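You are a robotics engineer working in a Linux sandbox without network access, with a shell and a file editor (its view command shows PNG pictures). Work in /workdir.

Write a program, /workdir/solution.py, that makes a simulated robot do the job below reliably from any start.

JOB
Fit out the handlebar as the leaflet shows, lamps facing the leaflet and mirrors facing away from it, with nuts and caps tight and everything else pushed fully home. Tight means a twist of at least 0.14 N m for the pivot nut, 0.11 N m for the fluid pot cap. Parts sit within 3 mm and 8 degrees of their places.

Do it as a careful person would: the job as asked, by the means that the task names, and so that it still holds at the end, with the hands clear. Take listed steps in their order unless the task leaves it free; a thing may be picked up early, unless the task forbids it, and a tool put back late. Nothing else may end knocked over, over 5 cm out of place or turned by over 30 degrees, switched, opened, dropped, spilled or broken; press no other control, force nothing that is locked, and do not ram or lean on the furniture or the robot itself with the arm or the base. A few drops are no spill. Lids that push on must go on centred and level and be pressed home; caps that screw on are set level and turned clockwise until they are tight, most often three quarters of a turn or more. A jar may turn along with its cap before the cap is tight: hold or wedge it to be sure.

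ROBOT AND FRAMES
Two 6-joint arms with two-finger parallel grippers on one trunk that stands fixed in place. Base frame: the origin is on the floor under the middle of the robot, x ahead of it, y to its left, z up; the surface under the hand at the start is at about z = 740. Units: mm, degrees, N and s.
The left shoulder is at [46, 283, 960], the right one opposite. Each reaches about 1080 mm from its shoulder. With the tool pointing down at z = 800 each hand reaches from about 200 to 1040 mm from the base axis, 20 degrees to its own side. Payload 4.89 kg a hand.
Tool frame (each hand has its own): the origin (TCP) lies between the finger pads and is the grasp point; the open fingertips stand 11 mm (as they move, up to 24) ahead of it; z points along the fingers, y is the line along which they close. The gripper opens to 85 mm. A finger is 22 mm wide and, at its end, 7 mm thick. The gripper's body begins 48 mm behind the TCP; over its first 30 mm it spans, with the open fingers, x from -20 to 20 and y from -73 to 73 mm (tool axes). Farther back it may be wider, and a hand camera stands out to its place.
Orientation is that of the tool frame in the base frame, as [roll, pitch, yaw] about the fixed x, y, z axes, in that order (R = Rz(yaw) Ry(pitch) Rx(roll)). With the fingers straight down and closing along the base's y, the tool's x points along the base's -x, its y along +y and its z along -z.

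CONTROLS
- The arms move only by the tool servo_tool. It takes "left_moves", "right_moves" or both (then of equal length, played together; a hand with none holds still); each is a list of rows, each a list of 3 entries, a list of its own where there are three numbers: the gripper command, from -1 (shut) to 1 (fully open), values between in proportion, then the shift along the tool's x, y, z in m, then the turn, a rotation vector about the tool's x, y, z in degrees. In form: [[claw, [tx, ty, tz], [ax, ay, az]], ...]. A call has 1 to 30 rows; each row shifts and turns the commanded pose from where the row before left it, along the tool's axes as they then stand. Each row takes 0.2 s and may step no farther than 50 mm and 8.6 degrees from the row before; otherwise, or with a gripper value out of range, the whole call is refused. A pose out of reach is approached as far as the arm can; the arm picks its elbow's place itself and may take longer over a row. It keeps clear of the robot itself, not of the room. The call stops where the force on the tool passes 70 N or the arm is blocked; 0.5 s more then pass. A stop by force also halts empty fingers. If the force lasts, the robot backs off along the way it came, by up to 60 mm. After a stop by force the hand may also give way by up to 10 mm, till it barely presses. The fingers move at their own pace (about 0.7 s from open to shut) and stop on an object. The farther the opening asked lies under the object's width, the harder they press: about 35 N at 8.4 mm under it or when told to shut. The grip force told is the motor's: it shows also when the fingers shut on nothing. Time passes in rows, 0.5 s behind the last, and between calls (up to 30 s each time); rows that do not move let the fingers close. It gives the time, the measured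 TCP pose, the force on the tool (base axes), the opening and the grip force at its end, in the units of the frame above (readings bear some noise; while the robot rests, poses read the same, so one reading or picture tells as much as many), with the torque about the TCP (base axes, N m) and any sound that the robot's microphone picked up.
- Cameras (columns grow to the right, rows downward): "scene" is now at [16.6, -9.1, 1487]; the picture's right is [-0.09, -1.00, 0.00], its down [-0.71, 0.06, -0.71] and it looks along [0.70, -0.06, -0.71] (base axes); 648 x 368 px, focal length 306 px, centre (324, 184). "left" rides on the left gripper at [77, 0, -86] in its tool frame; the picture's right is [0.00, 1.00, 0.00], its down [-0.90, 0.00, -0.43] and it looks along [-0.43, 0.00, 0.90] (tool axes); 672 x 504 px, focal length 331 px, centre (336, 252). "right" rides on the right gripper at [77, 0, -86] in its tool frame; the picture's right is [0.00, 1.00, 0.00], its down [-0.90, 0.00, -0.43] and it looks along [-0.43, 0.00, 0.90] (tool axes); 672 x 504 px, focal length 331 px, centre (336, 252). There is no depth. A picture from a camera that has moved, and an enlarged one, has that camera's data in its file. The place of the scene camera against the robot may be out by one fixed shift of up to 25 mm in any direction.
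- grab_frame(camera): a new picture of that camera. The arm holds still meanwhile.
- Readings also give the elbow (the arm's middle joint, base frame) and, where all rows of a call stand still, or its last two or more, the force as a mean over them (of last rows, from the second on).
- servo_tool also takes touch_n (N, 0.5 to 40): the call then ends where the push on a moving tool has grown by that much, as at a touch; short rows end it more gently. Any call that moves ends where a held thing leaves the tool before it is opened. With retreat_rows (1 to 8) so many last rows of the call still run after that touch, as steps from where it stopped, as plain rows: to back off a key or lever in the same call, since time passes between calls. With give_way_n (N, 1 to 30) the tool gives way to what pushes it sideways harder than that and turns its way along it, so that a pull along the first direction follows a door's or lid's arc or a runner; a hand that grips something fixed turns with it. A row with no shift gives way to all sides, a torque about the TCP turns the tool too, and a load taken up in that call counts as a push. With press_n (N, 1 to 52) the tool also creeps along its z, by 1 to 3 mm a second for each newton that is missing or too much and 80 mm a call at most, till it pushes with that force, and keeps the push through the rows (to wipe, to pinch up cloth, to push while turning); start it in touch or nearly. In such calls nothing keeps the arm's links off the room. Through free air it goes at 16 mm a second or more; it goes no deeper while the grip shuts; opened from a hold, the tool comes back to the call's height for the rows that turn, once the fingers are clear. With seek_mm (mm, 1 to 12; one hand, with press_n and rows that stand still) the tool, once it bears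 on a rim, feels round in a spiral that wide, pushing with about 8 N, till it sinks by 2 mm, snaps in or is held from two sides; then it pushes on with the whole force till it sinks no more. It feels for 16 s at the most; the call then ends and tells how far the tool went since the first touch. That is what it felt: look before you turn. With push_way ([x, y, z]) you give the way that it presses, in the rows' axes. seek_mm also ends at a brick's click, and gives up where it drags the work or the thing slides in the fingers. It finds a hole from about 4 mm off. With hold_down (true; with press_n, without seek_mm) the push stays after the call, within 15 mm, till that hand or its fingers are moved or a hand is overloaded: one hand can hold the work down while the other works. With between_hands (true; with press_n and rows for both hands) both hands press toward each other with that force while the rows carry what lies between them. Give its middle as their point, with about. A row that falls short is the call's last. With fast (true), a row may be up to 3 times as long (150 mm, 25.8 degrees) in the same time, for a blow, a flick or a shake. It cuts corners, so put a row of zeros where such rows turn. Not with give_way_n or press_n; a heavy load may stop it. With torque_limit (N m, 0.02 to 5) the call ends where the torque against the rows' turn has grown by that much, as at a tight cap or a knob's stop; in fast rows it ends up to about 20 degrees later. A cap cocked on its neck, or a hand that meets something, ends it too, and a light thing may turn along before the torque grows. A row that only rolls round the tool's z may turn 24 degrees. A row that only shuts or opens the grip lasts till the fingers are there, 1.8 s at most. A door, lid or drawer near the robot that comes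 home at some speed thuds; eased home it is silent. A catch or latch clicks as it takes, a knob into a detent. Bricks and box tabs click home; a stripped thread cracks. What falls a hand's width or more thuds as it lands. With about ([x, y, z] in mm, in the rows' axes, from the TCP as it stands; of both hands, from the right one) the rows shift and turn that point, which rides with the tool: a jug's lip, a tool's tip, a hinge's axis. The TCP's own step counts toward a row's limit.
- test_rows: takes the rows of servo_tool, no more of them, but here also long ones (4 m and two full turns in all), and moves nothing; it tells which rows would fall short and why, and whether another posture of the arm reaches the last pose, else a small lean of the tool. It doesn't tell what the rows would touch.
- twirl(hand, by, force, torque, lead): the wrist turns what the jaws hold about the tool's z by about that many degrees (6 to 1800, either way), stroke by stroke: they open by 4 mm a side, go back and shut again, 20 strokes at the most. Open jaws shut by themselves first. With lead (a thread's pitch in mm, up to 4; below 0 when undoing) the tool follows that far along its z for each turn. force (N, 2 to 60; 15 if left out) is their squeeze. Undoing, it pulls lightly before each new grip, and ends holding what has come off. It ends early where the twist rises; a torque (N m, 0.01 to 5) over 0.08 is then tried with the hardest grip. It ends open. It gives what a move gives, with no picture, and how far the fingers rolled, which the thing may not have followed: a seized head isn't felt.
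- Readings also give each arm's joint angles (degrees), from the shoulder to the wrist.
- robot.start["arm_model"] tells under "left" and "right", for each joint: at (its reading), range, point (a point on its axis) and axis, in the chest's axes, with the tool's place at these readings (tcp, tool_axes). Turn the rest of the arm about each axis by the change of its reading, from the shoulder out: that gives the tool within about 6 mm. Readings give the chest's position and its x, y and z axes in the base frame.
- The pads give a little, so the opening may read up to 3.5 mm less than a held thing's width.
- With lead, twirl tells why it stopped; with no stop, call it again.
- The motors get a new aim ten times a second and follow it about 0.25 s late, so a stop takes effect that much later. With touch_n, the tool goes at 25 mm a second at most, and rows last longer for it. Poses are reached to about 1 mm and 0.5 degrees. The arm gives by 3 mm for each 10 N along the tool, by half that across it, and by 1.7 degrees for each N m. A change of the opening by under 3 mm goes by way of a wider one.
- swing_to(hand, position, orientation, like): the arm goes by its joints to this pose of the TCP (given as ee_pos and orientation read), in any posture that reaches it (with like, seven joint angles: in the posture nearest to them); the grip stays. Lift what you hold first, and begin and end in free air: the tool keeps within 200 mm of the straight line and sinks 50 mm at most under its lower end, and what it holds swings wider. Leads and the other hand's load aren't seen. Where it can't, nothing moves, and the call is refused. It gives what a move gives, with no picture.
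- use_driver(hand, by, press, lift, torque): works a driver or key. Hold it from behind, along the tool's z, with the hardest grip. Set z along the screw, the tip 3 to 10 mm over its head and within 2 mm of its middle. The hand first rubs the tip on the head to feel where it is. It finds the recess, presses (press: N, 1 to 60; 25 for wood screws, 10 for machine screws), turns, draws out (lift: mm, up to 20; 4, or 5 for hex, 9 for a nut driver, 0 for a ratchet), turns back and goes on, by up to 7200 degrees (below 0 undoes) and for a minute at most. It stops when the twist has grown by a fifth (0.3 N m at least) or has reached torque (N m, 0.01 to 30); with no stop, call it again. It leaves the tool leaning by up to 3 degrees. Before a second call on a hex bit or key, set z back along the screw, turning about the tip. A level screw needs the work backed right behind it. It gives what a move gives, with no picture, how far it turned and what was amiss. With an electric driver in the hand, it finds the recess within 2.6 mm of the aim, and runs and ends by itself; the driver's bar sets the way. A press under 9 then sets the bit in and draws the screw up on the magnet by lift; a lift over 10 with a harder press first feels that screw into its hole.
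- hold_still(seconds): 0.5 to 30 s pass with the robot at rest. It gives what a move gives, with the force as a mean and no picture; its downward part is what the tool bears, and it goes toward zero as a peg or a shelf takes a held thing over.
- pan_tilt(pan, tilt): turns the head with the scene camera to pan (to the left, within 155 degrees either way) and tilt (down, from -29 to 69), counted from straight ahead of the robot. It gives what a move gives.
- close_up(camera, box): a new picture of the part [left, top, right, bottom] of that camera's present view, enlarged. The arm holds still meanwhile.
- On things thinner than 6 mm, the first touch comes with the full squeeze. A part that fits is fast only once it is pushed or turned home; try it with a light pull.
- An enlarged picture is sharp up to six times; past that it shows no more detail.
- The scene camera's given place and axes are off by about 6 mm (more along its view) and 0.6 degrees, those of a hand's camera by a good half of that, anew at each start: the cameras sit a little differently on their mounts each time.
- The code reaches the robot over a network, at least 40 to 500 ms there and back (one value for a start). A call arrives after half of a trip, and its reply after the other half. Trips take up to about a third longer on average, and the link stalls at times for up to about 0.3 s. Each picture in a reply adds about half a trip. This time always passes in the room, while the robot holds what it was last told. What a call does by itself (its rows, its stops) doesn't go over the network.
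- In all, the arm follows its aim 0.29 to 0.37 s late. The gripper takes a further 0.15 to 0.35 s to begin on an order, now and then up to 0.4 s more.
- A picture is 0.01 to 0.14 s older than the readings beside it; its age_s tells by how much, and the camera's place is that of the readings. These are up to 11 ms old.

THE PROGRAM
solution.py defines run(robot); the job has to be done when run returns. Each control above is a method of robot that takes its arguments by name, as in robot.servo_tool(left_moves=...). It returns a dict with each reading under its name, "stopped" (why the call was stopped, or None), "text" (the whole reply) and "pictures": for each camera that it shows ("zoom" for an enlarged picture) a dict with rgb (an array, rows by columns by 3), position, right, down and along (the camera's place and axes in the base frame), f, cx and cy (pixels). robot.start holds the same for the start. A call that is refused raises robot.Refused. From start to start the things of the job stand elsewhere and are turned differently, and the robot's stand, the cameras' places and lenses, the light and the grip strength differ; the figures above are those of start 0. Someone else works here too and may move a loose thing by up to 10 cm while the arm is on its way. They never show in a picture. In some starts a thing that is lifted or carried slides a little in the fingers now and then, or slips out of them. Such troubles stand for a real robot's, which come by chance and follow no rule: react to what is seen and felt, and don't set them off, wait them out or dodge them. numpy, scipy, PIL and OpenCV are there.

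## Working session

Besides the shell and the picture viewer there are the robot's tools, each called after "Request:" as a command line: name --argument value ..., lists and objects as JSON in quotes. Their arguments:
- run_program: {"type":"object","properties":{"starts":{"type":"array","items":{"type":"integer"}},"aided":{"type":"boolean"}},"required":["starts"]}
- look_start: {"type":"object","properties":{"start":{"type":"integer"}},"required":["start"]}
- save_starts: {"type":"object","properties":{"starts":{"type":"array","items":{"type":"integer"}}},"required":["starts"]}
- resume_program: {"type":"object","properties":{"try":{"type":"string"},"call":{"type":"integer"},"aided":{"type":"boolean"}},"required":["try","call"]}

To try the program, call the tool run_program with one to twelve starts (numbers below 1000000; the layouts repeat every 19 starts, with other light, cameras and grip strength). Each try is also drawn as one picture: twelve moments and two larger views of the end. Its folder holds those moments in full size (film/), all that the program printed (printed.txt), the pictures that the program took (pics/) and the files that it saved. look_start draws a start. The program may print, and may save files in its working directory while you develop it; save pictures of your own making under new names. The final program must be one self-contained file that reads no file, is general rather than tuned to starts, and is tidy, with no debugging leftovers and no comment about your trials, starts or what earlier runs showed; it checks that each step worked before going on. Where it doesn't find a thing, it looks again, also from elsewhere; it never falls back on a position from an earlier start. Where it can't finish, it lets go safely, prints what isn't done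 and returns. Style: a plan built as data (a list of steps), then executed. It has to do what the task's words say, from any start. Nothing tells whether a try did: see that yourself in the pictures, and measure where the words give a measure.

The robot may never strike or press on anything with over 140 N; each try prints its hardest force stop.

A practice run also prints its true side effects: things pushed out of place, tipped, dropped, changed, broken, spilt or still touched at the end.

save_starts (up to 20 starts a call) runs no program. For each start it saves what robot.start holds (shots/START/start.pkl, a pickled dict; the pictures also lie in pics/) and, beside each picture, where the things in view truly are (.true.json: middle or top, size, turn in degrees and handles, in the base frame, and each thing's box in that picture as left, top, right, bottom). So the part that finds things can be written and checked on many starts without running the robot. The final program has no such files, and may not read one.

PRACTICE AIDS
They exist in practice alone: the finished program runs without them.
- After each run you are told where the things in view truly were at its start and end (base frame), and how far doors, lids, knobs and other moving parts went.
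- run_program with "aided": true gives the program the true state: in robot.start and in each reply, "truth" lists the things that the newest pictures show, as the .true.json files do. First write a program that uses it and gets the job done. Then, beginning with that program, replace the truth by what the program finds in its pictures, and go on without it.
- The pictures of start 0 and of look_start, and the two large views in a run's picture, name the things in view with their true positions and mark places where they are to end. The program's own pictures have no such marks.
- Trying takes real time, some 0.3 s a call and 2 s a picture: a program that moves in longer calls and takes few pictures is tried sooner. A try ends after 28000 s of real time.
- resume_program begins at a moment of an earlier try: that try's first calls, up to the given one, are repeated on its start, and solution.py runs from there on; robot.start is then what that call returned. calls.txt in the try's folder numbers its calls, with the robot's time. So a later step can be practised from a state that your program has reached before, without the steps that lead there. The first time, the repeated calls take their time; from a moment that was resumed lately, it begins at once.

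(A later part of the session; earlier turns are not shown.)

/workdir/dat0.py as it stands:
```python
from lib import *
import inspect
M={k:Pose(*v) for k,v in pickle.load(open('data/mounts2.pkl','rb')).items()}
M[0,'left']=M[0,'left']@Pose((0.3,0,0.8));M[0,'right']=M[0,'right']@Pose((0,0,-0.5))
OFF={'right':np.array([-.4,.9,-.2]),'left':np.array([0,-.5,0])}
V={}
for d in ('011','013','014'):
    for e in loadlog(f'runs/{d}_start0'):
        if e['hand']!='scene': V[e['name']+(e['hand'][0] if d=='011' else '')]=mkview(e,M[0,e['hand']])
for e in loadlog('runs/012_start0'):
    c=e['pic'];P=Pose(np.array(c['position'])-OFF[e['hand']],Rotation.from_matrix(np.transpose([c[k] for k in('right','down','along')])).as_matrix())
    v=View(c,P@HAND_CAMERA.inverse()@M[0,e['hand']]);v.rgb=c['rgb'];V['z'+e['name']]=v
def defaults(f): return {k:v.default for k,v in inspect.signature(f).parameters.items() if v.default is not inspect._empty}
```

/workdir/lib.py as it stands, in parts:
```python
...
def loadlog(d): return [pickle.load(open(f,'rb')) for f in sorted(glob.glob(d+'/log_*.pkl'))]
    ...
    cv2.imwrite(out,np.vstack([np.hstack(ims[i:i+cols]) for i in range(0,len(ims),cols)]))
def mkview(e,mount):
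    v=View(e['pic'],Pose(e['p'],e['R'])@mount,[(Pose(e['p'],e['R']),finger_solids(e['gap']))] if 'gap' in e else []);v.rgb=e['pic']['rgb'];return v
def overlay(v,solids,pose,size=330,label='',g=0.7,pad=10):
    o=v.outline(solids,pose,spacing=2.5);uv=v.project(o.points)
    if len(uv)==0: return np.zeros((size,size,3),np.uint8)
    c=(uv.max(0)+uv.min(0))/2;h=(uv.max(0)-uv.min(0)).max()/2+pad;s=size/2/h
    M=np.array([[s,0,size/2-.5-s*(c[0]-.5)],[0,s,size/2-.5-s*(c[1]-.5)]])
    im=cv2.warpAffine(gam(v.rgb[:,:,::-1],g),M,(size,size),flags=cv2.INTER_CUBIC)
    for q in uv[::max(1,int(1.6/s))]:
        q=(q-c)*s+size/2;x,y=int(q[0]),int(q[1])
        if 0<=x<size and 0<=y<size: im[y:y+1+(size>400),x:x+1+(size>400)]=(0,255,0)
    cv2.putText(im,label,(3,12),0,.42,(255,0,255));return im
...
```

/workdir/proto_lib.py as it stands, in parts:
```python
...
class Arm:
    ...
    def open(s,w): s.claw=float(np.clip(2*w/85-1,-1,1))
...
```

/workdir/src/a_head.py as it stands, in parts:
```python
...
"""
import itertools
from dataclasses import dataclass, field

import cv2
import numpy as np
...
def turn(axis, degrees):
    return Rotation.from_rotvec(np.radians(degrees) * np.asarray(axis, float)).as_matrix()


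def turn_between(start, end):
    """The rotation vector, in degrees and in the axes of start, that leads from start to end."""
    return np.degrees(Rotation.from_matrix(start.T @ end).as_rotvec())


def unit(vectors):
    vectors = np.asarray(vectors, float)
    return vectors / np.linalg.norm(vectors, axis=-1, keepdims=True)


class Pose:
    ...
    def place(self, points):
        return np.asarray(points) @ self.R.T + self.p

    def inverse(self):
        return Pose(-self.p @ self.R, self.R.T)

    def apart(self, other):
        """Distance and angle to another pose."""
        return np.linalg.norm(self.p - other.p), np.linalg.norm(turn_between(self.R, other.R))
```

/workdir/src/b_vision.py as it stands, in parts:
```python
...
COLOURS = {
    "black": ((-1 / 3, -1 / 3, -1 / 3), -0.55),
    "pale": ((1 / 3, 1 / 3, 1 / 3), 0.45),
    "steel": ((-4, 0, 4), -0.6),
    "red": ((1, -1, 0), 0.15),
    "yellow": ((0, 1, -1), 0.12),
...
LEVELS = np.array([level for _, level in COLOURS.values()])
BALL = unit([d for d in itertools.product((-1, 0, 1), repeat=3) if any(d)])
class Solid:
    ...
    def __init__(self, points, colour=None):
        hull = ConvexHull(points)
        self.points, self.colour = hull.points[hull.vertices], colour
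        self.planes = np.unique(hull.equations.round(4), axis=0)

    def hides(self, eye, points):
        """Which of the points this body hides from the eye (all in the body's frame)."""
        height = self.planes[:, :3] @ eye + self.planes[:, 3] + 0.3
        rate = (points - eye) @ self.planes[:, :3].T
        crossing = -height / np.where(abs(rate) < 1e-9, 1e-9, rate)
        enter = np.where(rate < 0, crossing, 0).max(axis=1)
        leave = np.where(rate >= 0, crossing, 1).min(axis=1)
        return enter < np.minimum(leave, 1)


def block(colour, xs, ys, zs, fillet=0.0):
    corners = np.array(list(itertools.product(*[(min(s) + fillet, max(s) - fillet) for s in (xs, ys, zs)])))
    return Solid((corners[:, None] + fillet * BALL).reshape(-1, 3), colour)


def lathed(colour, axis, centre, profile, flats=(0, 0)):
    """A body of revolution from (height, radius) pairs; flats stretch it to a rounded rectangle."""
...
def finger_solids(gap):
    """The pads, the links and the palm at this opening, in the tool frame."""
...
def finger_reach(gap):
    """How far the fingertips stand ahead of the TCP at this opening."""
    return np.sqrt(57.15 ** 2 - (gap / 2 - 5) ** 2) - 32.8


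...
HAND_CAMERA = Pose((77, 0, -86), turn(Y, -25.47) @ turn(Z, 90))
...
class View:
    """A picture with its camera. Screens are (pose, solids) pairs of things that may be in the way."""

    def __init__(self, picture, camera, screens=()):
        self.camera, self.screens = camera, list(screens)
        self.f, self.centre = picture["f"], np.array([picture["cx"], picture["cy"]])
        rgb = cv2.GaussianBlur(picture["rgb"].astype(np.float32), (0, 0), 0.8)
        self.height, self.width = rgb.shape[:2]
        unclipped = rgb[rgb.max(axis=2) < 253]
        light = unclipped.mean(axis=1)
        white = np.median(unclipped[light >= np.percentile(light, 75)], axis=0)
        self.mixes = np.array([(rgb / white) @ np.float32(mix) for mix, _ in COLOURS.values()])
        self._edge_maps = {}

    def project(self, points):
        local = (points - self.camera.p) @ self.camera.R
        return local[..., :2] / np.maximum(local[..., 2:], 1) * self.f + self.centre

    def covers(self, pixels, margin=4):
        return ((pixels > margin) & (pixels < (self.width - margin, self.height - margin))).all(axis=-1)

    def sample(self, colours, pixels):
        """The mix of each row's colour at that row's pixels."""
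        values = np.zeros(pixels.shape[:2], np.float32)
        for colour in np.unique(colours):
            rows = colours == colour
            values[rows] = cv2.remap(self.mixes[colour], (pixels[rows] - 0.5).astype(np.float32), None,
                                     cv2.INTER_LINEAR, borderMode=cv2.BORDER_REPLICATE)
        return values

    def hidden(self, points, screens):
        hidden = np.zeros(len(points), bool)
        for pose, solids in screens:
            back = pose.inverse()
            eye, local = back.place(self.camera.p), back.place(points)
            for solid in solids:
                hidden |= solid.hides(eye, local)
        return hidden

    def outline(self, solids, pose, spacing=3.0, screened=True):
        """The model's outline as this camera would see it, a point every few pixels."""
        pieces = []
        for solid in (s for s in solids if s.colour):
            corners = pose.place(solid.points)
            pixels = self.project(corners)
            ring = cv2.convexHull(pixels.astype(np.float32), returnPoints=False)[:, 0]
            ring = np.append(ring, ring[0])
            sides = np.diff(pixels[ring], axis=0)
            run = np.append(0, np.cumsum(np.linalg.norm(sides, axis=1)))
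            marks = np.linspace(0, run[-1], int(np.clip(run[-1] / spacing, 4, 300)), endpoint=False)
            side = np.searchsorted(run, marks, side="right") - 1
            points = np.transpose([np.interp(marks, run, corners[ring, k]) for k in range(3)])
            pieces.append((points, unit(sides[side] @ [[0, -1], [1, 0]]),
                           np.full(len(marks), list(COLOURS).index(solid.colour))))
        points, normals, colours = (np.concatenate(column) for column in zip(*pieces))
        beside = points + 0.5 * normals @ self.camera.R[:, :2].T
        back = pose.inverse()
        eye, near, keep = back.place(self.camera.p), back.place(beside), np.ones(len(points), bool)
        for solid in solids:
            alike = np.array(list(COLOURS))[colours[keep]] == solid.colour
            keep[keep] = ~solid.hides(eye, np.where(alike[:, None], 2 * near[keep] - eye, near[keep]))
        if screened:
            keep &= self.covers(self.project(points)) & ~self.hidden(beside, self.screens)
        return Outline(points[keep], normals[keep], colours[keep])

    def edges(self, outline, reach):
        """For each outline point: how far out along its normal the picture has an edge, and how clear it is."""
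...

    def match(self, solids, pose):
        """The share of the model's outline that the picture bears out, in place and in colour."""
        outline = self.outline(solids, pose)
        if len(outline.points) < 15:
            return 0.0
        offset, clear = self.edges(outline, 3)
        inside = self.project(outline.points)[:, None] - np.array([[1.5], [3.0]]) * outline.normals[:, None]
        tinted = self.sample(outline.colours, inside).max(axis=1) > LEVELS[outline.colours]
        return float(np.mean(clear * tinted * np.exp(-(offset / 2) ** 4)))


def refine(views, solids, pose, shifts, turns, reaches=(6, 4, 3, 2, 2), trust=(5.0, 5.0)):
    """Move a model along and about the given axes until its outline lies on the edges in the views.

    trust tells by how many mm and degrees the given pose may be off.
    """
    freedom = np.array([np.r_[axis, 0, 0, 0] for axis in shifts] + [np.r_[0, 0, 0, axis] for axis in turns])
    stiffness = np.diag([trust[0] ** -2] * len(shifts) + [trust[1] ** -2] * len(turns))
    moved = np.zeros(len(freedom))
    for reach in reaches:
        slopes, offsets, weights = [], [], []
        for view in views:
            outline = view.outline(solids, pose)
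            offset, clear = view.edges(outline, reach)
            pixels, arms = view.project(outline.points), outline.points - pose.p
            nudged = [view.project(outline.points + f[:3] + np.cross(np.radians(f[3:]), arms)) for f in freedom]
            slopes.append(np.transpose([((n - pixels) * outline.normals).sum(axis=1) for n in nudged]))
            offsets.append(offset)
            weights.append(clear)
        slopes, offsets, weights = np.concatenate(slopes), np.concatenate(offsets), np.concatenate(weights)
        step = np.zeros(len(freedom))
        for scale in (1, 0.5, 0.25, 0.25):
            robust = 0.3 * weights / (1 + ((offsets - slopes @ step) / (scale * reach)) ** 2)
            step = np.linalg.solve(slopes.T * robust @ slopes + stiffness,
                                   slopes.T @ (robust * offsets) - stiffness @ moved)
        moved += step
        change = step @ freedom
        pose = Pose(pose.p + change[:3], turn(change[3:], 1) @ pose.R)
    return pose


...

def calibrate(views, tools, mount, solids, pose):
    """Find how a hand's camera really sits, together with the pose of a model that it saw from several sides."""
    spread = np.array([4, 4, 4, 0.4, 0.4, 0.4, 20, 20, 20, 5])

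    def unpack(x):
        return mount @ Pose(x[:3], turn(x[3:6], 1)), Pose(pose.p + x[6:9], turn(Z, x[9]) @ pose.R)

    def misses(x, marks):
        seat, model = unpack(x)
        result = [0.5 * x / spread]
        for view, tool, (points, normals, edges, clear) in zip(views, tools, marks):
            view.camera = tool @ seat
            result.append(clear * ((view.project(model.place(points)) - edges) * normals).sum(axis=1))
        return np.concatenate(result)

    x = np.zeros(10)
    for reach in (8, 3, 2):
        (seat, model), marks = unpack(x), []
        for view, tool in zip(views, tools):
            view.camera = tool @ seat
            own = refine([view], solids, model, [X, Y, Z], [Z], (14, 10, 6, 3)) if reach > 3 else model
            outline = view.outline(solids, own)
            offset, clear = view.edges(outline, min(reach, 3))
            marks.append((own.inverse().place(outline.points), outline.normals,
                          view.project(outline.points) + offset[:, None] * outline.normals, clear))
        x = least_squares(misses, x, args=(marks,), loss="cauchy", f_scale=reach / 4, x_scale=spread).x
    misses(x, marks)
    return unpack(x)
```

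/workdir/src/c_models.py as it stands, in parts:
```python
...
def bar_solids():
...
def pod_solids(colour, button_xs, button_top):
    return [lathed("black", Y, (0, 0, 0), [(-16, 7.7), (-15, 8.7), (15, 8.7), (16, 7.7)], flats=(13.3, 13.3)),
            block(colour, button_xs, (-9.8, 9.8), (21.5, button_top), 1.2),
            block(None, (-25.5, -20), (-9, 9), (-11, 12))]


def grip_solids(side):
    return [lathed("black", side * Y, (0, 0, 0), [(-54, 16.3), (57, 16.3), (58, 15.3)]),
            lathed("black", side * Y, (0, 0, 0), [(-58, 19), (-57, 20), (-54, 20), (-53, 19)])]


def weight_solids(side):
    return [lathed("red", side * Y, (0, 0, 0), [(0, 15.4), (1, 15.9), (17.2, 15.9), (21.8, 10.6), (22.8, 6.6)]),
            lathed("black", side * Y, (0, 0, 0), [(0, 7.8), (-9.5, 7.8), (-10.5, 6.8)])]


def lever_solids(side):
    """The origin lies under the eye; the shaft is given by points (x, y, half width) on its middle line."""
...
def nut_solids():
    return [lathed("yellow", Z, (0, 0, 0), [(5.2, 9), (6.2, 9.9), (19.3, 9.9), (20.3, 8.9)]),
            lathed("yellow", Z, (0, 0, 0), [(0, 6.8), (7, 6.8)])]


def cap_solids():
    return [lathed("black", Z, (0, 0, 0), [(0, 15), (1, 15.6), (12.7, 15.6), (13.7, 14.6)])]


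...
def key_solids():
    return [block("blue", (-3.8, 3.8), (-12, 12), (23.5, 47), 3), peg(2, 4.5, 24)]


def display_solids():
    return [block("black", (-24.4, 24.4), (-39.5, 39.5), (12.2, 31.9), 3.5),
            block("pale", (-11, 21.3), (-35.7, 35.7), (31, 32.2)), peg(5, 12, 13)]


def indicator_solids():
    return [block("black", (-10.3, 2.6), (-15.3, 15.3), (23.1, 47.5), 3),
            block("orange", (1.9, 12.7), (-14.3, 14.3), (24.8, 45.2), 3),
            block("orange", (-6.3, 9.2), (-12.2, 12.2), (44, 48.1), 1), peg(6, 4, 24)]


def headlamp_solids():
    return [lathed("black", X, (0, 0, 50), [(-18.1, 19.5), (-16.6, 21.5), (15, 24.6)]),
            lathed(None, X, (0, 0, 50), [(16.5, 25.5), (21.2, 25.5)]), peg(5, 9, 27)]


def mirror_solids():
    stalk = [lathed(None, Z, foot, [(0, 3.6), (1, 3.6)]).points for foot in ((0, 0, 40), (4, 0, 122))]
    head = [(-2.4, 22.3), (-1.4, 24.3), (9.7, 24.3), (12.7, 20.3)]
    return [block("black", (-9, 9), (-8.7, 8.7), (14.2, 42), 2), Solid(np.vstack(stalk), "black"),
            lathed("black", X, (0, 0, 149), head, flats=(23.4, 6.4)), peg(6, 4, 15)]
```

```bash
cd /workdir; python3 - <<'E'
s=open('src/b_vision.py').read()
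a=s.index('    def match(self');b=s.index('def refine')
s=s[:a]+'''    def witness(self, solids, pose):
        """Per colour, the shares of the model's outline that are in sight and that the picture bears out."""
        outline = self.outline(solids, pose)
        if len(outline.points) < 8:
            return np.zeros((2, len(COLOURS)))
        offset, clear = self.edges(outline, 3)
        inside = self.project(outline.points)[:, None] - np.array([[1.5], [3.0]]) * outline.normals[:, None]
        tinted = self.sample(outline.colours, inside).max(axis=1) > LEVELS[outline.colours]
        counts = [np.bincount(outline.colours, weights, len(COLOURS))
                  for weights in (None, clear * tinted * np.exp(-(offset / 2) ** 4))]
        return np.array(counts) / len(self.outline(solids, pose, screened=False).points)


def match(views, solids, pose):
    """How well the views show the model at this pose, from 0 to 1. Each of its colours has to agree."""
    seen, borne = sum(view.witness(solids, pose) for view in views)
    overall = borne.sum() / (seen.sum() + 0.05)
    worst = ((borne + 0.05 * overall) / (seen + 0.05)).min()
    return (2 * overall + worst) / 3


'''+s[b:]
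s=s.replace('''        self.planes = np.unique(hull.equations.round(4), axis=0)
''','''        self.planes = np.unique(hull.equations.round(4), axis=0)
        self.faces, self.volume = hull.points[hull.simplices], hull.volume

    def skin(self, pitch):
        """Points all over the surface, about this far apart."""
        points = []
        for face in self.faces:
            n = int(np.ptp(face, axis=0).max() / pitch * 1.5) + 1
            points.append(np.array([(i, j, n - i - j) for i in range(n + 1) for j in range(n + 1 - i)]) @ face / n)
        points = np.vstack(points)
        return np.vstack([self.points, points[np.unique((points // pitch), axis=0, return_index=True)[1]]])
''')
s=s.replace('''    """A picture with its camera. Screens are (pose, solids) pairs of things that may be in the way."""

    def __init__(self, picture, camera, screens=()):
        self.camera, self.screens = camera, list(screens)
''','''    """A picture of a hand's camera. Screens are (pose, solids) pairs of things that may be in the way."""

    def __init__(self, picture, tool, mount, gap):
        self.tool, self.mount, self.fingers, self.screens = tool, mount, finger_solids(gap), []
''')
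s=s.replace('''    def project(self, points):
        local = (points - self.camera.p) @ self.camera.R
''','''    @property
    def camera(self):
        return self.tool @ self.mount

    def project(self, points):
        camera = self.camera
        local = (points - camera.p) @ camera.R
''')
s=s.replace('''    def hidden(self, points, screens):
        hidden = np.zeros(len(points), bool)
        for pose, solids in screens:
            back = pose.inverse()
            eye, local = back.place(self.camera.p), back.place(points)
''','''    def hidden(self, points):
        hidden, camera = np.zeros(len(points), bool), self.camera
        for pose, solids in [(self.tool, self.fingers)] + self.screens:
            back = pose.inverse()
            eye, local = back.place(camera.p), back.place(points)
''')
s=s.replace("~self.hidden(beside, self.screens)","~self.hidden(beside)")
s=s.replace('''        if screened:
            keep &= self.covers(self.project(points)) & ~self.hidden(beside)
''','''        if screened:
            keep &= self.covers(self.project(points))
        if screened and keep.any():
            keep[keep] = ~self.hidden(beside[keep])
''')
s=s.replace('''def calibrate(views, tools, mount, solids, pose):''','''def calibrate(views, solids, pose):''')
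s=s.replace('''        return mount @ Pose(x[:3], turn(x[3:6], 1)), Pose''','''        return HAND_CAMERA @ Pose(x[:3], turn(x[3:6], 1)), Pose''')
s=s.replace('''        for view, tool, (points, normals, edges, clear) in zip(views, tools, marks):
            view.camera = tool @ seat
''','''        for view, (points, normals, edges, clear) in zip(views, marks):
            view.mount = seat
''')
s=s.replace('''        for view, tool in zip(views, tools):
            view.camera = tool @ seat
''','''        for view in views:
            view.mount = seat
''')
s=s.replace('''        values = np.zeros(pixels.shape[:2], np.float32)
''','''        values = np.zeros(pixels.shape[:2], np.float32)
''')
open('src/b_vision.py','w').write(s)
s=open('src/a_head.py').read()
s=s.replace("import itertools\nfrom dataclasses import dataclass, field\n","import itertools\nfrom dataclasses import dataclass\nfrom functools import cached_property, lru_cache\n")
open('src/a_head.py','w').write(s)
s=open('lib.py').read()
a=s.index('def mkview');b=s.index('def overlay')
s=s[:a]+'''def mkview(e,mount,frame=Pose()):
    v=View(e['pic'],frame.inverse()@Pose(e['p'],e['R']),mount,e.get('gap',85));v.rgb=e['pic']['rgb'];return v
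'''+s[b:]
open('lib.py','w').write(s)
s=open('dat0.py').read()
a=s.index("for e in loadlog('runs/012")
s=s[:a].replace("mkview(e,M[0,e['hand']])","mkview(e,M[0,e['hand']],Pose((740,-39.7,840)))")
open('dat0.py','w').write(s)
E
cat > src/d_parts.py <<'E'

DOWN = np.diag([-1.0, 1.0, -1.0])  # the tool with its fingers down and its camera toward the robot
TABLE = -100.0  # the height of the table top in the bar's frame
BAR = bar_solids()


def outward(side):
    """The tool with its fingers down, closing across the bar, and its camera toward that side."""
    return turn(Z, -90 * side) @ DOWN


@dataclass(eq=False)
class Grasp:
    tool: Pose  # in the part's frame
    width: float
    cost: float  # how far it is from the handiest grasp of its part


def pinches(point, width, bite, tool, cost=0):
    """All grasps that close on a point along the given tool's y, with the fingertips a bite beyond it."""
    grasps = []
    for pitch, flip, shallow in itertools.product(range(-165, 181, 15), (0, 180), (0, 4)):
        R = tool @ turn(Y, pitch) @ turn(Z, flip)
        grasps.append(Grasp(Pose(point + R[:, 2] * (bite - shallow - finger_reach(width)), R), width,
                            cost + abs(pitch) + flip / 6 + 8 * shallow))
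    return grasps


@dataclass
class Thread:
    pitch: float
    angle: float  # from being set on until tight
    torque: float
    lift: float  # how high over its home the part stands when it is set on


@dataclass(eq=False)
class Part:
    name: str
    side: int  # 1 if the left hand fits it, -1 if the right one does
    solids: list
    grasps: list
    home: Pose
    way: np.ndarray  # the direction in which it goes on
    run: float  # from its first touch to its home
    height: float  # of its origin over the table as it is laid out
    on_stand: bool = True
    snaps: bool = True
    axis: np.ndarray = None  # about which it is round
    thread: Thread = None
    pose: Pose = None  # where it was last seen
    fitted: bool = False

    @cached_property
    def points(self):
        points = np.vstack([solid.points for solid in self.solids])
        return points[ConvexHull(points).vertices]

    @cached_property
    def middle(self):
        return np.average([solid.points.mean(axis=0) for solid in self.solids], axis=0,
                          weights=[solid.volume for solid in self.solids])

    @cached_property
    def spins(self):
        """The turns that leave the part looking the same."""
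        return [Pose()] if self.axis is None else [Pose(R=turn(self.axis, angle)) for angle in range(0, 360, 15)]

    @cached_property
    def rests(self):
        """The ways in which the part can lie on the table: those from which any small tilt lifts its middle."""
        arms = self.points - self.middle
        faces = ConvexHull(arms).equations
        downs = []
        for *down, depth in faces[np.argsort(-faces[:, 3])]:
            tilted = unit(down + 0.15 * BALL)
            if ((arms @ tilted.T).max(axis=0) > -depth - 0.1).all() and all(
                    spin.place(down) @ other < 0.9 for other in downs for spin in self.spins):
                downs.append(np.array(down))
        turns = [Rotation.align_vectors([-Z], [down])[0].as_matrix() for down in downs]
        return [Pose(Z * (TABLE - (self.points @ R[2]).min()), R) for R in turns]

    def turned(self, pose, limit):
        """The pose in all headings up to the limit, in steps fine enough for a search."""
        if self.axis is not None and abs(pose.R[2] @ self.axis) > 0.95:
            return [pose]
        step = min(np.degrees(5.5 / np.linalg.norm((self.points - self.middle) @ pose.R[:2].T, axis=1).max()), 15)
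        return [Pose(R=turn(Z, step * n)) @ pose for n in range(-int(limit / step), int(limit / step) + 1)]

    def laid_out(self):
        return self.turned(Pose(Z * (TABLE + self.height)), 15 if self.on_stand else 45)

    def tumbled(self):
        return [pose for rest in self.rests for pose in self.turned(rest, 180)]


def catalogue():
    parts = [
        Part("key", 1, key_solids(), pinches((0, 0, 37), 8, 9, outward(1)), Pose((-52, 0, -26)), -Z, 18, 6),
        Part("display", -1, display_solids(), pinches((0, 0, 24), 50, 5, outward(-1)), Pose((0, 0, 15.5)), -Z, 12, 6),
        Part("headlamp", 1, headlamp_solids(), pinches((1.5, 0, 50), 39, 6, outward(1)), Pose((58, 0, -16)), -Z, 14, 6),
    ]
    pods = {1: pod_solids("yellow", (-11.9, 3.6), 26.7), -1: pod_solids("red", (-11, 7.8), 30.1)}
    for word, side in (("left", 1), ("right", -1)):
        tool, out = outward(side), side * Y
        parts += [
            Part(f"{word} switch pod", side, pods[side], pinches((-2, 0, 0), 47.5, 12, tool),
                 Pose(166 * out), -out, 150, 22, on_stand=False),
            Part(f"{word} grip", side, grip_solids(side), pinches((0, 0, 0), 32, 11, tool),
                 Pose(240 * out), -out, 118, 24, snaps=False, axis=Y),
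            Part(f"{word} weight", side, weight_solids(side), pinches(14 * out, 32, 5, tool),
                 Pose(298 * out), -out, 11, 24, axis=Y),
            Part(f"{word} lever", side, lever_solids(side),
                 pinches((0, 0, 7), 20.8, 5, tool) + pinches((6, side * 68, 6), 12, 5, turn(Y, 90) @ tool, 40),
                 Pose((56, side * 128, -6)), -Z, 21, 9, snaps=False),
            Part(f"{word} nut", side, nut_solids(), pinches((0, 0, 14), 20, 7, tool),
                 Pose((56, side * 128, 6)), -Z, 9, 0, on_stand=False, snaps=False, axis=Z,
                 thread=Thread(1.0, 2170, 0.22, 6)),
            Part(f"{word} cap", side, cap_solids(), pinches((0, 0, 9), 31.1, 6, tool),
                 Pose((0, side * 80, 28)), -Z, 7, 0, on_stand=False, snaps=False, axis=Z,
                 thread=Thread(1.25, 1060, 0.18, 3.7)),
            Part(f"{word} indicator", side, indicator_solids(), pinches((1, 0, 36), 24, 8, tool),
                 Pose((58, side * 72, -14)), -Z, 12, 6),
            Part(f"{word} mirror", side, mirror_solids(), pinches((-0.4, 0, 28.6), 18, 6, turn(Y, -40) @ DOWN),
                 Pose((0, side * 128, 15)), -Z, 14, 6),
        ]
    return {part.name: part for part in parts}

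E
cat > src/e_hand.py <<'E'

# ---------------------------------------------------------------- a hand

WORKPLACE = Pose((700, 0, 740 - TABLE))  # stands in for the bar's frame until the bar has been seen
WIDE_OPEN = 85
TRAVEL_HEIGHT = 125
STIFFNESS = 2.6  # of the arm, in N per mm


class Trouble(Exception):
    """Something did not go as it should."""


class Hand:
    """An arm with its gripper and camera. Its poses and forces are in the bar's frame."""

    def __init__(self, robot, name, side):
        self.robot, self.name, self.side = robot, name, side
        self.frame, self.mount, self.sounds, self.opening = WORKPLACE, HAND_CAMERA, "", WIDE_OPEN
        self.read(robot.start)
        self.aim = self.pose

    def read(self, reply):
        R = Rotation.from_euler("xyz", reply[f"{self.name}_orientation"], degrees=True).as_matrix()
        self.pose = self.frame.inverse() @ Pose(reply[f"{self.name}_ee_pos"], R)
        self.force = np.array(reply[f"{self.name}_force"]) @ self.frame.R
        self.gap, self.stopped = reply[f"{self.name}_finger_gap"], reply["stopped"] or ""
        self.sounds += str(reply.get("heard") or "")

    def rebase(self, bar, views=()):
        """Count from this newly measured pose of the bar."""
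        back = bar.inverse()
        self.frame, self.pose, self.aim = self.frame @ bar, back @ self.pose, back @ self.aim
        for view in views:
            view.tool = back @ view.tool

    def look(self):
        picture = self.robot.grab_frame(camera=self.name)["pictures"][self.name]
        return View(picture, self.pose, self.mount, self.gap)

    def row(self, shift=(0, 0, 0), spin=(0, 0, 0)):
        return [float(np.clip(2 * self.opening / WIDE_OPEN - 1, -1, 1)),
                [float(x) / 1000 for x in shift], [float(x) for x in spin]]

    def rows(self, start, end, step):
        spin = turn_between(start.R, end.R)
        n = int(max(start.apart(end)[0] / step, np.linalg.norm(spin) / 8.5)) + 1
        return [self.row((end.p - start.p) @ start.R @ turn(spin, i / n) / n, spin / n) for i in range(n)]

    def servo(self, rows, **options):
        for first in range(0, len(rows), 30):
            self.read(self.robot.servo_tool(**{f"{self.name}_moves": rows[first:first + 30]}, **options))
            if self.stopped:
                break

    def move(self, *legs, step=45):
        """Go through free air from pose to pose; a leg may be a pair of a pose and its own step length."""
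        rows = []
        for leg in legs:
            target, length = leg if isinstance(leg, tuple) else (leg, step)
            rows += self.rows(self.aim, target, length)
            self.aim = target
        self.servo(rows + [self.row()])
        distance, angle = self.pose.apart(self.aim)
        if self.stopped or distance > 6 or angle > 3:
            self.aim = self.pose
            raise Trouble(self.stopped or "the arm fell short of its aim")
        self.aim = Pose((self.aim.p + self.pose.p) / 2, self.aim.R @ turn(turn_between(self.aim.R, self.pose.R), 0.5))

    def travel(self, target, *before, height=TRAVEL_HEIGHT):
        """Go to a pose over the top of everything, after the given legs. The wrist never turns the long way."""
        start = self.aim if not before else before[-1][0] if isinstance(before[-1], tuple) else before[-1]
        up, over = (pose + Z * max(0, height - pose.p[2]) for pose in (start, target))
        via = [Pose((up.p + over.p) / 2, DOWN)] if abs(twist(up.R) - twist(over.R)) > 150 else []
        self.move(*before, up, *via, over, (target + Z * min(25, over.p[2] - target.p[2]), 35), (target, 15))

    def feel(self, target, touch=6, step=5):
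        """Go straight toward a pose, but stop at a touch."""
        start = self.aim
        self.servo(self.rows(start, target, step), touch_n=touch)
        way = unit(target.p - start.p + 1e-9)
        self.aim = Pose(target.p + way * ((self.pose.p - target.p) @ way), target.R) if self.stopped else target

    def press(self, force, way, **options):
        """Push with this force; the aim is then as far ahead of the tool as the arm has given."""
        self.servo([self.row()] * 3, press_n=force, push_way=[float(x) for x in way @ self.aim.R], **options)
        self.aim = self.pose + way * max(0, -self.force @ way) / STIFFNESS

    def unload(self, way):
        for _ in range(3):
            load = -self.force @ way
            if load < 4:
                break
            target = self.aim - way * load / STIFFNESS
            self.servo(self.rows(self.aim, target, 3))
            self.aim = target

    def jaws(self, opening):
        if opening != self.opening:
            self.opening = opening
            self.servo([self.row()])

    def twirl(self, angle, thread):
        """Turn what is between the fingers; returns how far it went and whether it has come tight."""
        turned = 0
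        while abs(angle - turned) > 30:
            by = float(np.clip(angle - turned, -720, 720))
            tighten = {"torque": thread.torque} if by > 0 else {}
            reply = self.robot.twirl(hand=self.name, by=by, force=15 if by > 0 else 40,
                                     lead=thread.pitch * np.sign(by), **tighten)
            self.read(reply)
            self.aim, self.opening = self.pose, self.gap
            turned += np.sign(by) * abs(reply["fingers rolled"])
            if "twist" in self.stopped or abs(reply["fingers rolled"]) < 10:
                break
        return turned, "torque asked for" in self.stopped


def twist(R):
    """How far a tool is turned about its own z, counted from DOWN."""
    _, _, z, w = Rotation.from_matrix(DOWN.T @ R).as_quat(canonical=True)
    return np.degrees(2 * np.arctan2(z, w))


def tilt(R):
    return np.degrees(np.arccos(np.clip(-R[2, 2], -1, 1)))


def station(target, distance, elevation, heading=0):
    """The pose of a tool whose camera looks at the target from this distance."""
    camera = turn(Z, heading) @ turn(Y, elevation - 90) @ DOWN @ turn(Z, 90)
    return Pose(target - distance * camera[:, 2], camera) @ HAND_CAMERA.inverse()

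E
cat > src/f_grasps.py <<'E'

# ---------------------------------------------------------------- choosing grasps

LOOK = Pose((-20, 0, -85))  # from a grasp to the pose from which the camera sees the part best
BACK = Pose((0, 0, -45))  # from a grasp to where the fingers are clear of the part
LIFT = 25  # frees any part from its stand
SPARE, LET_GO = 14, 7  # how much wider than a part the fingers open to take it and to leave it
MAX_TILT = 60


@lru_cache
def gripper_skin(opening):
    """Points all over the fingers, the palm, the camera and the wrist, in the tool frame."""
    palm, *fingers = finger_solids(opening)
    bulk = [palm, block(None, (35, 102), (-24, 24), (-125, -72)), lathed(None, Z, (0, 0, 0), [(-300, 55), (-150, 48)])]
    return np.vstack([solid.skin(4) for solid in fingers[:2]] + [solid.skin(7) for solid in fingers[2:]]
                     + [solid.skin(12) for solid in bulk])


def gripper_at(tools, opening):
    return np.vstack([tool.place(gripper_skin(round(opening))) for tool in tools])


def room(points, things, enough=6.0):
    """How near the points come to any of the things, given as (pose, solids) pairs."""
    for pose, solids in things:
        local = pose.inverse().place(points)
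        local = local[within(local, np.vstack([solid.points for solid in solids]), enough)]
        for solid in solids:
            near = local[within(local, solid.points, enough)]
            if len(near):
                enough = min(enough, (near @ solid.planes[:, :3].T + solid.planes[:, 3]).max(axis=1).min())
    return enough


def within(points, others, margin):
    return ((points > others.min(axis=0) - margin) & (points < others.max(axis=0) + margin)).all(axis=1)


def approach(tool):
    """Poses along the way to and from a grasp."""
    return [tool, tool @ Pose(BACK.p / 2), tool @ BACK, tool @ LOOK]


def awkwardness(side, tool):
    """How hard it is for that side's arm to hold its tool like this; it cannot point far back at the robot."""
    if tilt(tool.R) > MAX_TILT + 1 or abs(twist(tool.R)) > 135 or tool.R[0, 2] < -0.5:
        return np.inf
    return tilt(tool.R) + 0.1 * abs(twist(tool.R) - twist(outward(side)))


def lowest(tool, grasp):
    """The height over the table of the lowest point of the gripper, open or shut."""
    return min(gripper_at([tool], grasp.width + extra)[:, 2].min() for extra in (0, SPARE)) - TABLE


def can_take(pose, grasp):
    tool = pose @ grasp.tool
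    return tilt(tool.R) <= MAX_TILT + 1 and lowest(tool, grasp) > 1


def can_fit(part, grasp, things):
    """Whether the part can be brought home in this grasp. What is screwed on must be held along its axis."""
    tool = part.home @ grasp.tool
    if awkwardness(part.side, tool) == np.inf or (part.thread and grasp.cost > 0):
        return False
    path = approach(tool) + [tool - part.way * part.run * share for share in (0.3, 0.6, 1)]
    return room(gripper_at(path, grasp.width + LET_GO), things + [(part.home, part.solids)], 1) > 0.5


def drop_poses(part, grasp):
    """For each way of lying that this grasp can give the part: its number, a cost and the pose to let go in.

    Where the gripper cannot lay the part flat, it lets it go leaning, to topple the rest of the way.
    """
    drops = []
    for (number, rest), spin in itertools.product(enumerate(part.rests), part.spins):
        tool = rest @ spin @ grasp.tool
        lean = max(0, tilt(tool.R) - 50)
        if lean <= 41:
            pose = Pose(R=turn(unit(np.cross(tool.R[:, 2], -Z) + 1e-9), lean)) @ rest @ spin
            pose = pose + Z * (TABLE - pose.place(part.points)[:, 2].min())
            fall = max(0, 1 - lowest(pose @ grasp.tool, grasp))
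            if fall < 16:
                drops.append((number, 3 * lean + 5 * fall, pose + Z * fall))
    return drops


def detours(part, things):
    """For each way of lying, how often the part must still be laid down before it can be fitted."""
    usable = [[grasp for grasp in part.grasps if any(can_take(rest @ spin, grasp) for spin in part.spins)]
              for rest in part.rests]
    counts = [0 if any(can_fit(part, grasp, things) for grasp in grasps) else np.inf for grasps in usable]
    leads = [{number for grasp in grasps for number, _, _ in drop_poses(part, grasp)} for grasps in usable]
    for _ in range(3):
        counts = [min([count] + [1 + counts[number] for number in lead]) for count, lead in zip(counts, leads)]
    return counts


def cheapest(options, room_for):
    """The cheapest of the (cost, ...) options, where a tight fit costs extra and none at all is out."""
    best, best_cost = None, np.inf
    for cost, *option in sorted(options, key=lambda option: option[0]):
        if cost >= best_cost:
            break
        space = room_for(*option)
        if space > 1 and cost + 10 * (6 - space) < best_cost:
            best, best_cost = option, cost + 10 * (6 - space)
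    return best


def choose_grasp(part, things):
    """A grasp for the part as it lies, best one in which it can be fitted. Round parts are spun to suit."""
    def room_for(pose, grasp):
        tool = pose @ grasp.tool
        path = approach(tool) + [tool + LIFT * Z, tool @ BACK + LIFT * Z]
        return min(room(gripper_at(path, grasp.width + SPARE), things),
                   3 * room(gripper_at(path[:3], grasp.width + SPARE), [(pose, part.solids)], 2))

    options = [(grasp.cost + awkwardness(part.side, pose @ grasp.tool), pose, grasp)
               for pose in (part.pose @ spin for spin in part.spins) for grasp in part.grasps if can_take(pose, grasp)]
    fits = lru_cache(None)(lambda grasp: can_fit(part, grasp, things))
    choice = cheapest(options, lambda pose, grasp: room_for(pose, grasp) if fits(grasp) else 0)
    if not choice:
        counts = detours(part, things)
        onward = lru_cache(None)(lambda grasp: min(
            [np.inf] + [300 * counts[number] + cost for number, cost, _ in drop_poses(part, grasp)]))
        choice = cheapest([(cost - 0.8 * grasp.cost + onward(grasp), pose, grasp) for cost, pose, grasp in options],
                          room_for)
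    if not choice:
        raise Trouble("the fingers cannot get at it")
    part.pose, grasp = choice
    return grasp


def choose_drop(part, grasp, things, stands, area):
    """A free spot within the area, and a pose in which to leave the held part there for a better grasp."""
    counts, options = detours(part, things), []
    spots = [np.array([x, y, 0]) for x in np.arange(*area[:, 0], 20) for y in np.arange(*area[:, 1], 20)]
    drops = [(300 * counts[number] + cost, pose) for number, cost, pose in drop_poses(part, grasp)]
    for (cost, pose), heading in itertools.product(sorted(drops, key=lambda drop: drop[0])[:3], range(0, 360, 30)):
        pose = Pose(R=turn(Z, heading)) @ pose
        cost += awkwardness(part.side, pose @ grasp.tool) + 0.2 * min(pose.apart(s)[1] for s in part.spins)
        pose = pose - pose.place(part.middle) * (1, 1, 0)
        options += [(cost + 0.2 * np.linalg.norm(spot - part.pose.p), pose + spot) for spot in spots]
    skin = np.vstack([solid.skin(10) for solid in part.solids])

    def room_for(pose):
        shadow = pose.place(skin) * (1, 1, 0) + Z * (TABLE + 5)
        overhead = np.vstack([shadow + Z * height for height in (0, 40, 80, 100)])
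        if not within(shadow[:, :2], area, 0).all() or room(shadow, stands, 8) < 8 or room(overhead, things, 22) < 22:
            return 0
        return room(gripper_at(approach(pose @ grasp.tool), grasp.width + SPARE), things + stands)

    choice = cheapest(options, room_for)
    if not choice:
        raise Trouble("there is no room to lay it down")
    return choice[0]

E
cat > t_grasp.py <<'E'
from lib import *
import time,json,glob,sys
def truth_parts(st):
    parts=catalogue();T=[]
    for f in glob.glob(f'shots/{st}/pics/*.true.json'):
        for t in json.load(open(f))['things']:
            if not any(t['name']==u['name'] and t['centre']==u['centre'] for u in T): T.append(t)
    B=np.array([740,-40,840.])
    fixed={'key':(580,-40),'display':(658,-378),'headlamp':(658,298),'left indicator':(658,388),'right indicator':(658,-468),'left mirror':(844.6,340),'right mirror':(844.6,-420),
      'left grip':(579,258),'right grip':(579,-338),'left weight':(580,370.5),'right weight':(580,-450.6),'left lever':(656,76),'right lever':(651.7,-155.5)}
    for n,(x,y) in fixed.items(): parts[n].pose=Pose(np.array([x,y,740+parts[n].height])-B)
    for key,nm in (('nut','pivot nut'),('cap','fluid pot cap')):
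        c=sorted([t['centre'] for t in T if t['name']==nm],key=lambda c:c[1])
        for w,cc in zip(('right','left'),c): parts[f'{w} {key}'].pose=Pose(np.array([cc[0],cc[1],740])-B)
    for w,nm,off in (('left','yellow-button switch pod',180),('right','red-button switch pod',0)):
        for t in T:
            if t['name']==nm: parts[w+' switch pod'].pose=Pose(np.array([t['centre'][0]+2,t['centre'][1],762])-B,turn(Z,t['yaw']+off))
    return parts
ORDER=['right switch pod','left switch pod','left grip','right grip','right weight','left weight','left lever','right lever','right nut','left nut','key','left cap','right cap','display','right indicator','left indicator','headlamp','left mirror','right mirror']
if __name__=='__main__':
  for st in map(int,sys.argv[1:]):
    parts=truth_parts(st);print('start',st)
    for n in ORDER:
        p=parts[n]
        if p.pose is None: print(n,'unknown');continue
        th=[(Pose(),BAR)]+[(q.pose,q.solids) for q in parts.values() if q is not p and q.pose is not None]
        t=time.time();g=choose_grasp(p,th);tool=p.pose@g.tool
        g0=min(p.grasps,key=lambda g:g.cost);t0=p.home@g0.tool
        r=room(gripper_at(approach(tool),g.width+SPARE),th,15)
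        if st==0 or g.cost>0 or r<6 or abs(twist(tool.R)-90*p.side)>35 and 'mirror' not in n:
            print('%-17s cost %3.0f tilt %2.0f twist %4.0f room %.1f fit %s home room %.1f own %.1f rests %d  %.1fs'%(n,g.cost,tilt(tool.R),twist(tool.R),r,can_fit(p,g,th),room(gripper_at(approach(t0),g0.width+LET_GO),th,15),room(gripper_at(approach(t0),g0.width+LET_GO),[(p.home,p.solids)],15),len(p.rests),time.time()-t))
        p.pose=p.home
E
python3 t_grasp.py 0
```

```text
start 0
right switch pod  cost   0 tilt  0 twist  -86 room 15.0 fit True home room 8.8 own 2.6 rests 11  0.1s
left switch pod   cost   0 tilt  0 twist   77 room 15.0 fit True home room 8.8 own 2.6 rests 10  0.1s
left grip         cost   0 tilt  0 twist   90 room 12.7 fit True home room 8.1 own 2.8 rests 3  0.2s
right grip        cost   0 tilt  0 twist  -90 room 15.0 fit True home room 8.1 own 2.8 rests 3  0.1s
right weight      cost   0 tilt  0 twist  -90 room 15.0 fit True home room 4.5 own 3.2 rests 4  0.2s
left weight       cost   0 tilt  0 twist   90 room 15.0 fit True home room 4.5 own 3.2 rests 4  0.2s
left lever        cost   0 tilt  0 twist   90 room 14.2 fit True home room 2.5 own 3.6 rests 6  0.1s
right lever       cost   0 tilt  0 twist  -90 room 15.0 fit True home room 2.5 own 3.6 rests 6  0.1s
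right nut         cost   0 tilt  0 twist  -90 room 15.0 fit True home room 7.8 own 3.2 rests 4  0.3s
left nut          cost   0 tilt  0 twist   90 room 15.0 fit True home room 7.8 own 3.2 rests 4  0.2s
key               cost   0 tilt  0 twist   90 room 15.0 fit True home room 9.5 own 3.2 rests 6  0.1s
left cap          cost   0 tilt  0 twist   90 room 15.0 fit True home room 5.4 own 3.0 rests 3  0.2s
right cap         cost   0 tilt  0 twist  -15 room 7.0 fit True home room 5.4 own 3.0 rests 3  0.2s
display           cost   0 tilt  0 twist  -90 room 12.3 fit True home room 14.0 own 3.6 rests 8  0.1s
right indicator   cost   0 tilt  0 twist  -90 room 15.0 fit True home room 12.6 own 3.3 rests 6  0.1s
left indicator    cost   0 tilt  0 twist   90 room 15.0 fit True home room 12.6 own 3.3 rests 6  0.1s
headlamp          cost   0 tilt  0 twist   90 room 14.9 fit True home room 1.6 own 2.8 rests 9  0.1s
left mirror       cost   0 tilt 40 twist    0 room 15.0 fit True home room 3.0 own 3.3 rests 5  0.1s
right mirror      cost   0 tilt 40 twist    0 room 15.0 fit True home room 3.0 own 3.3 rests 5  0.1s
```

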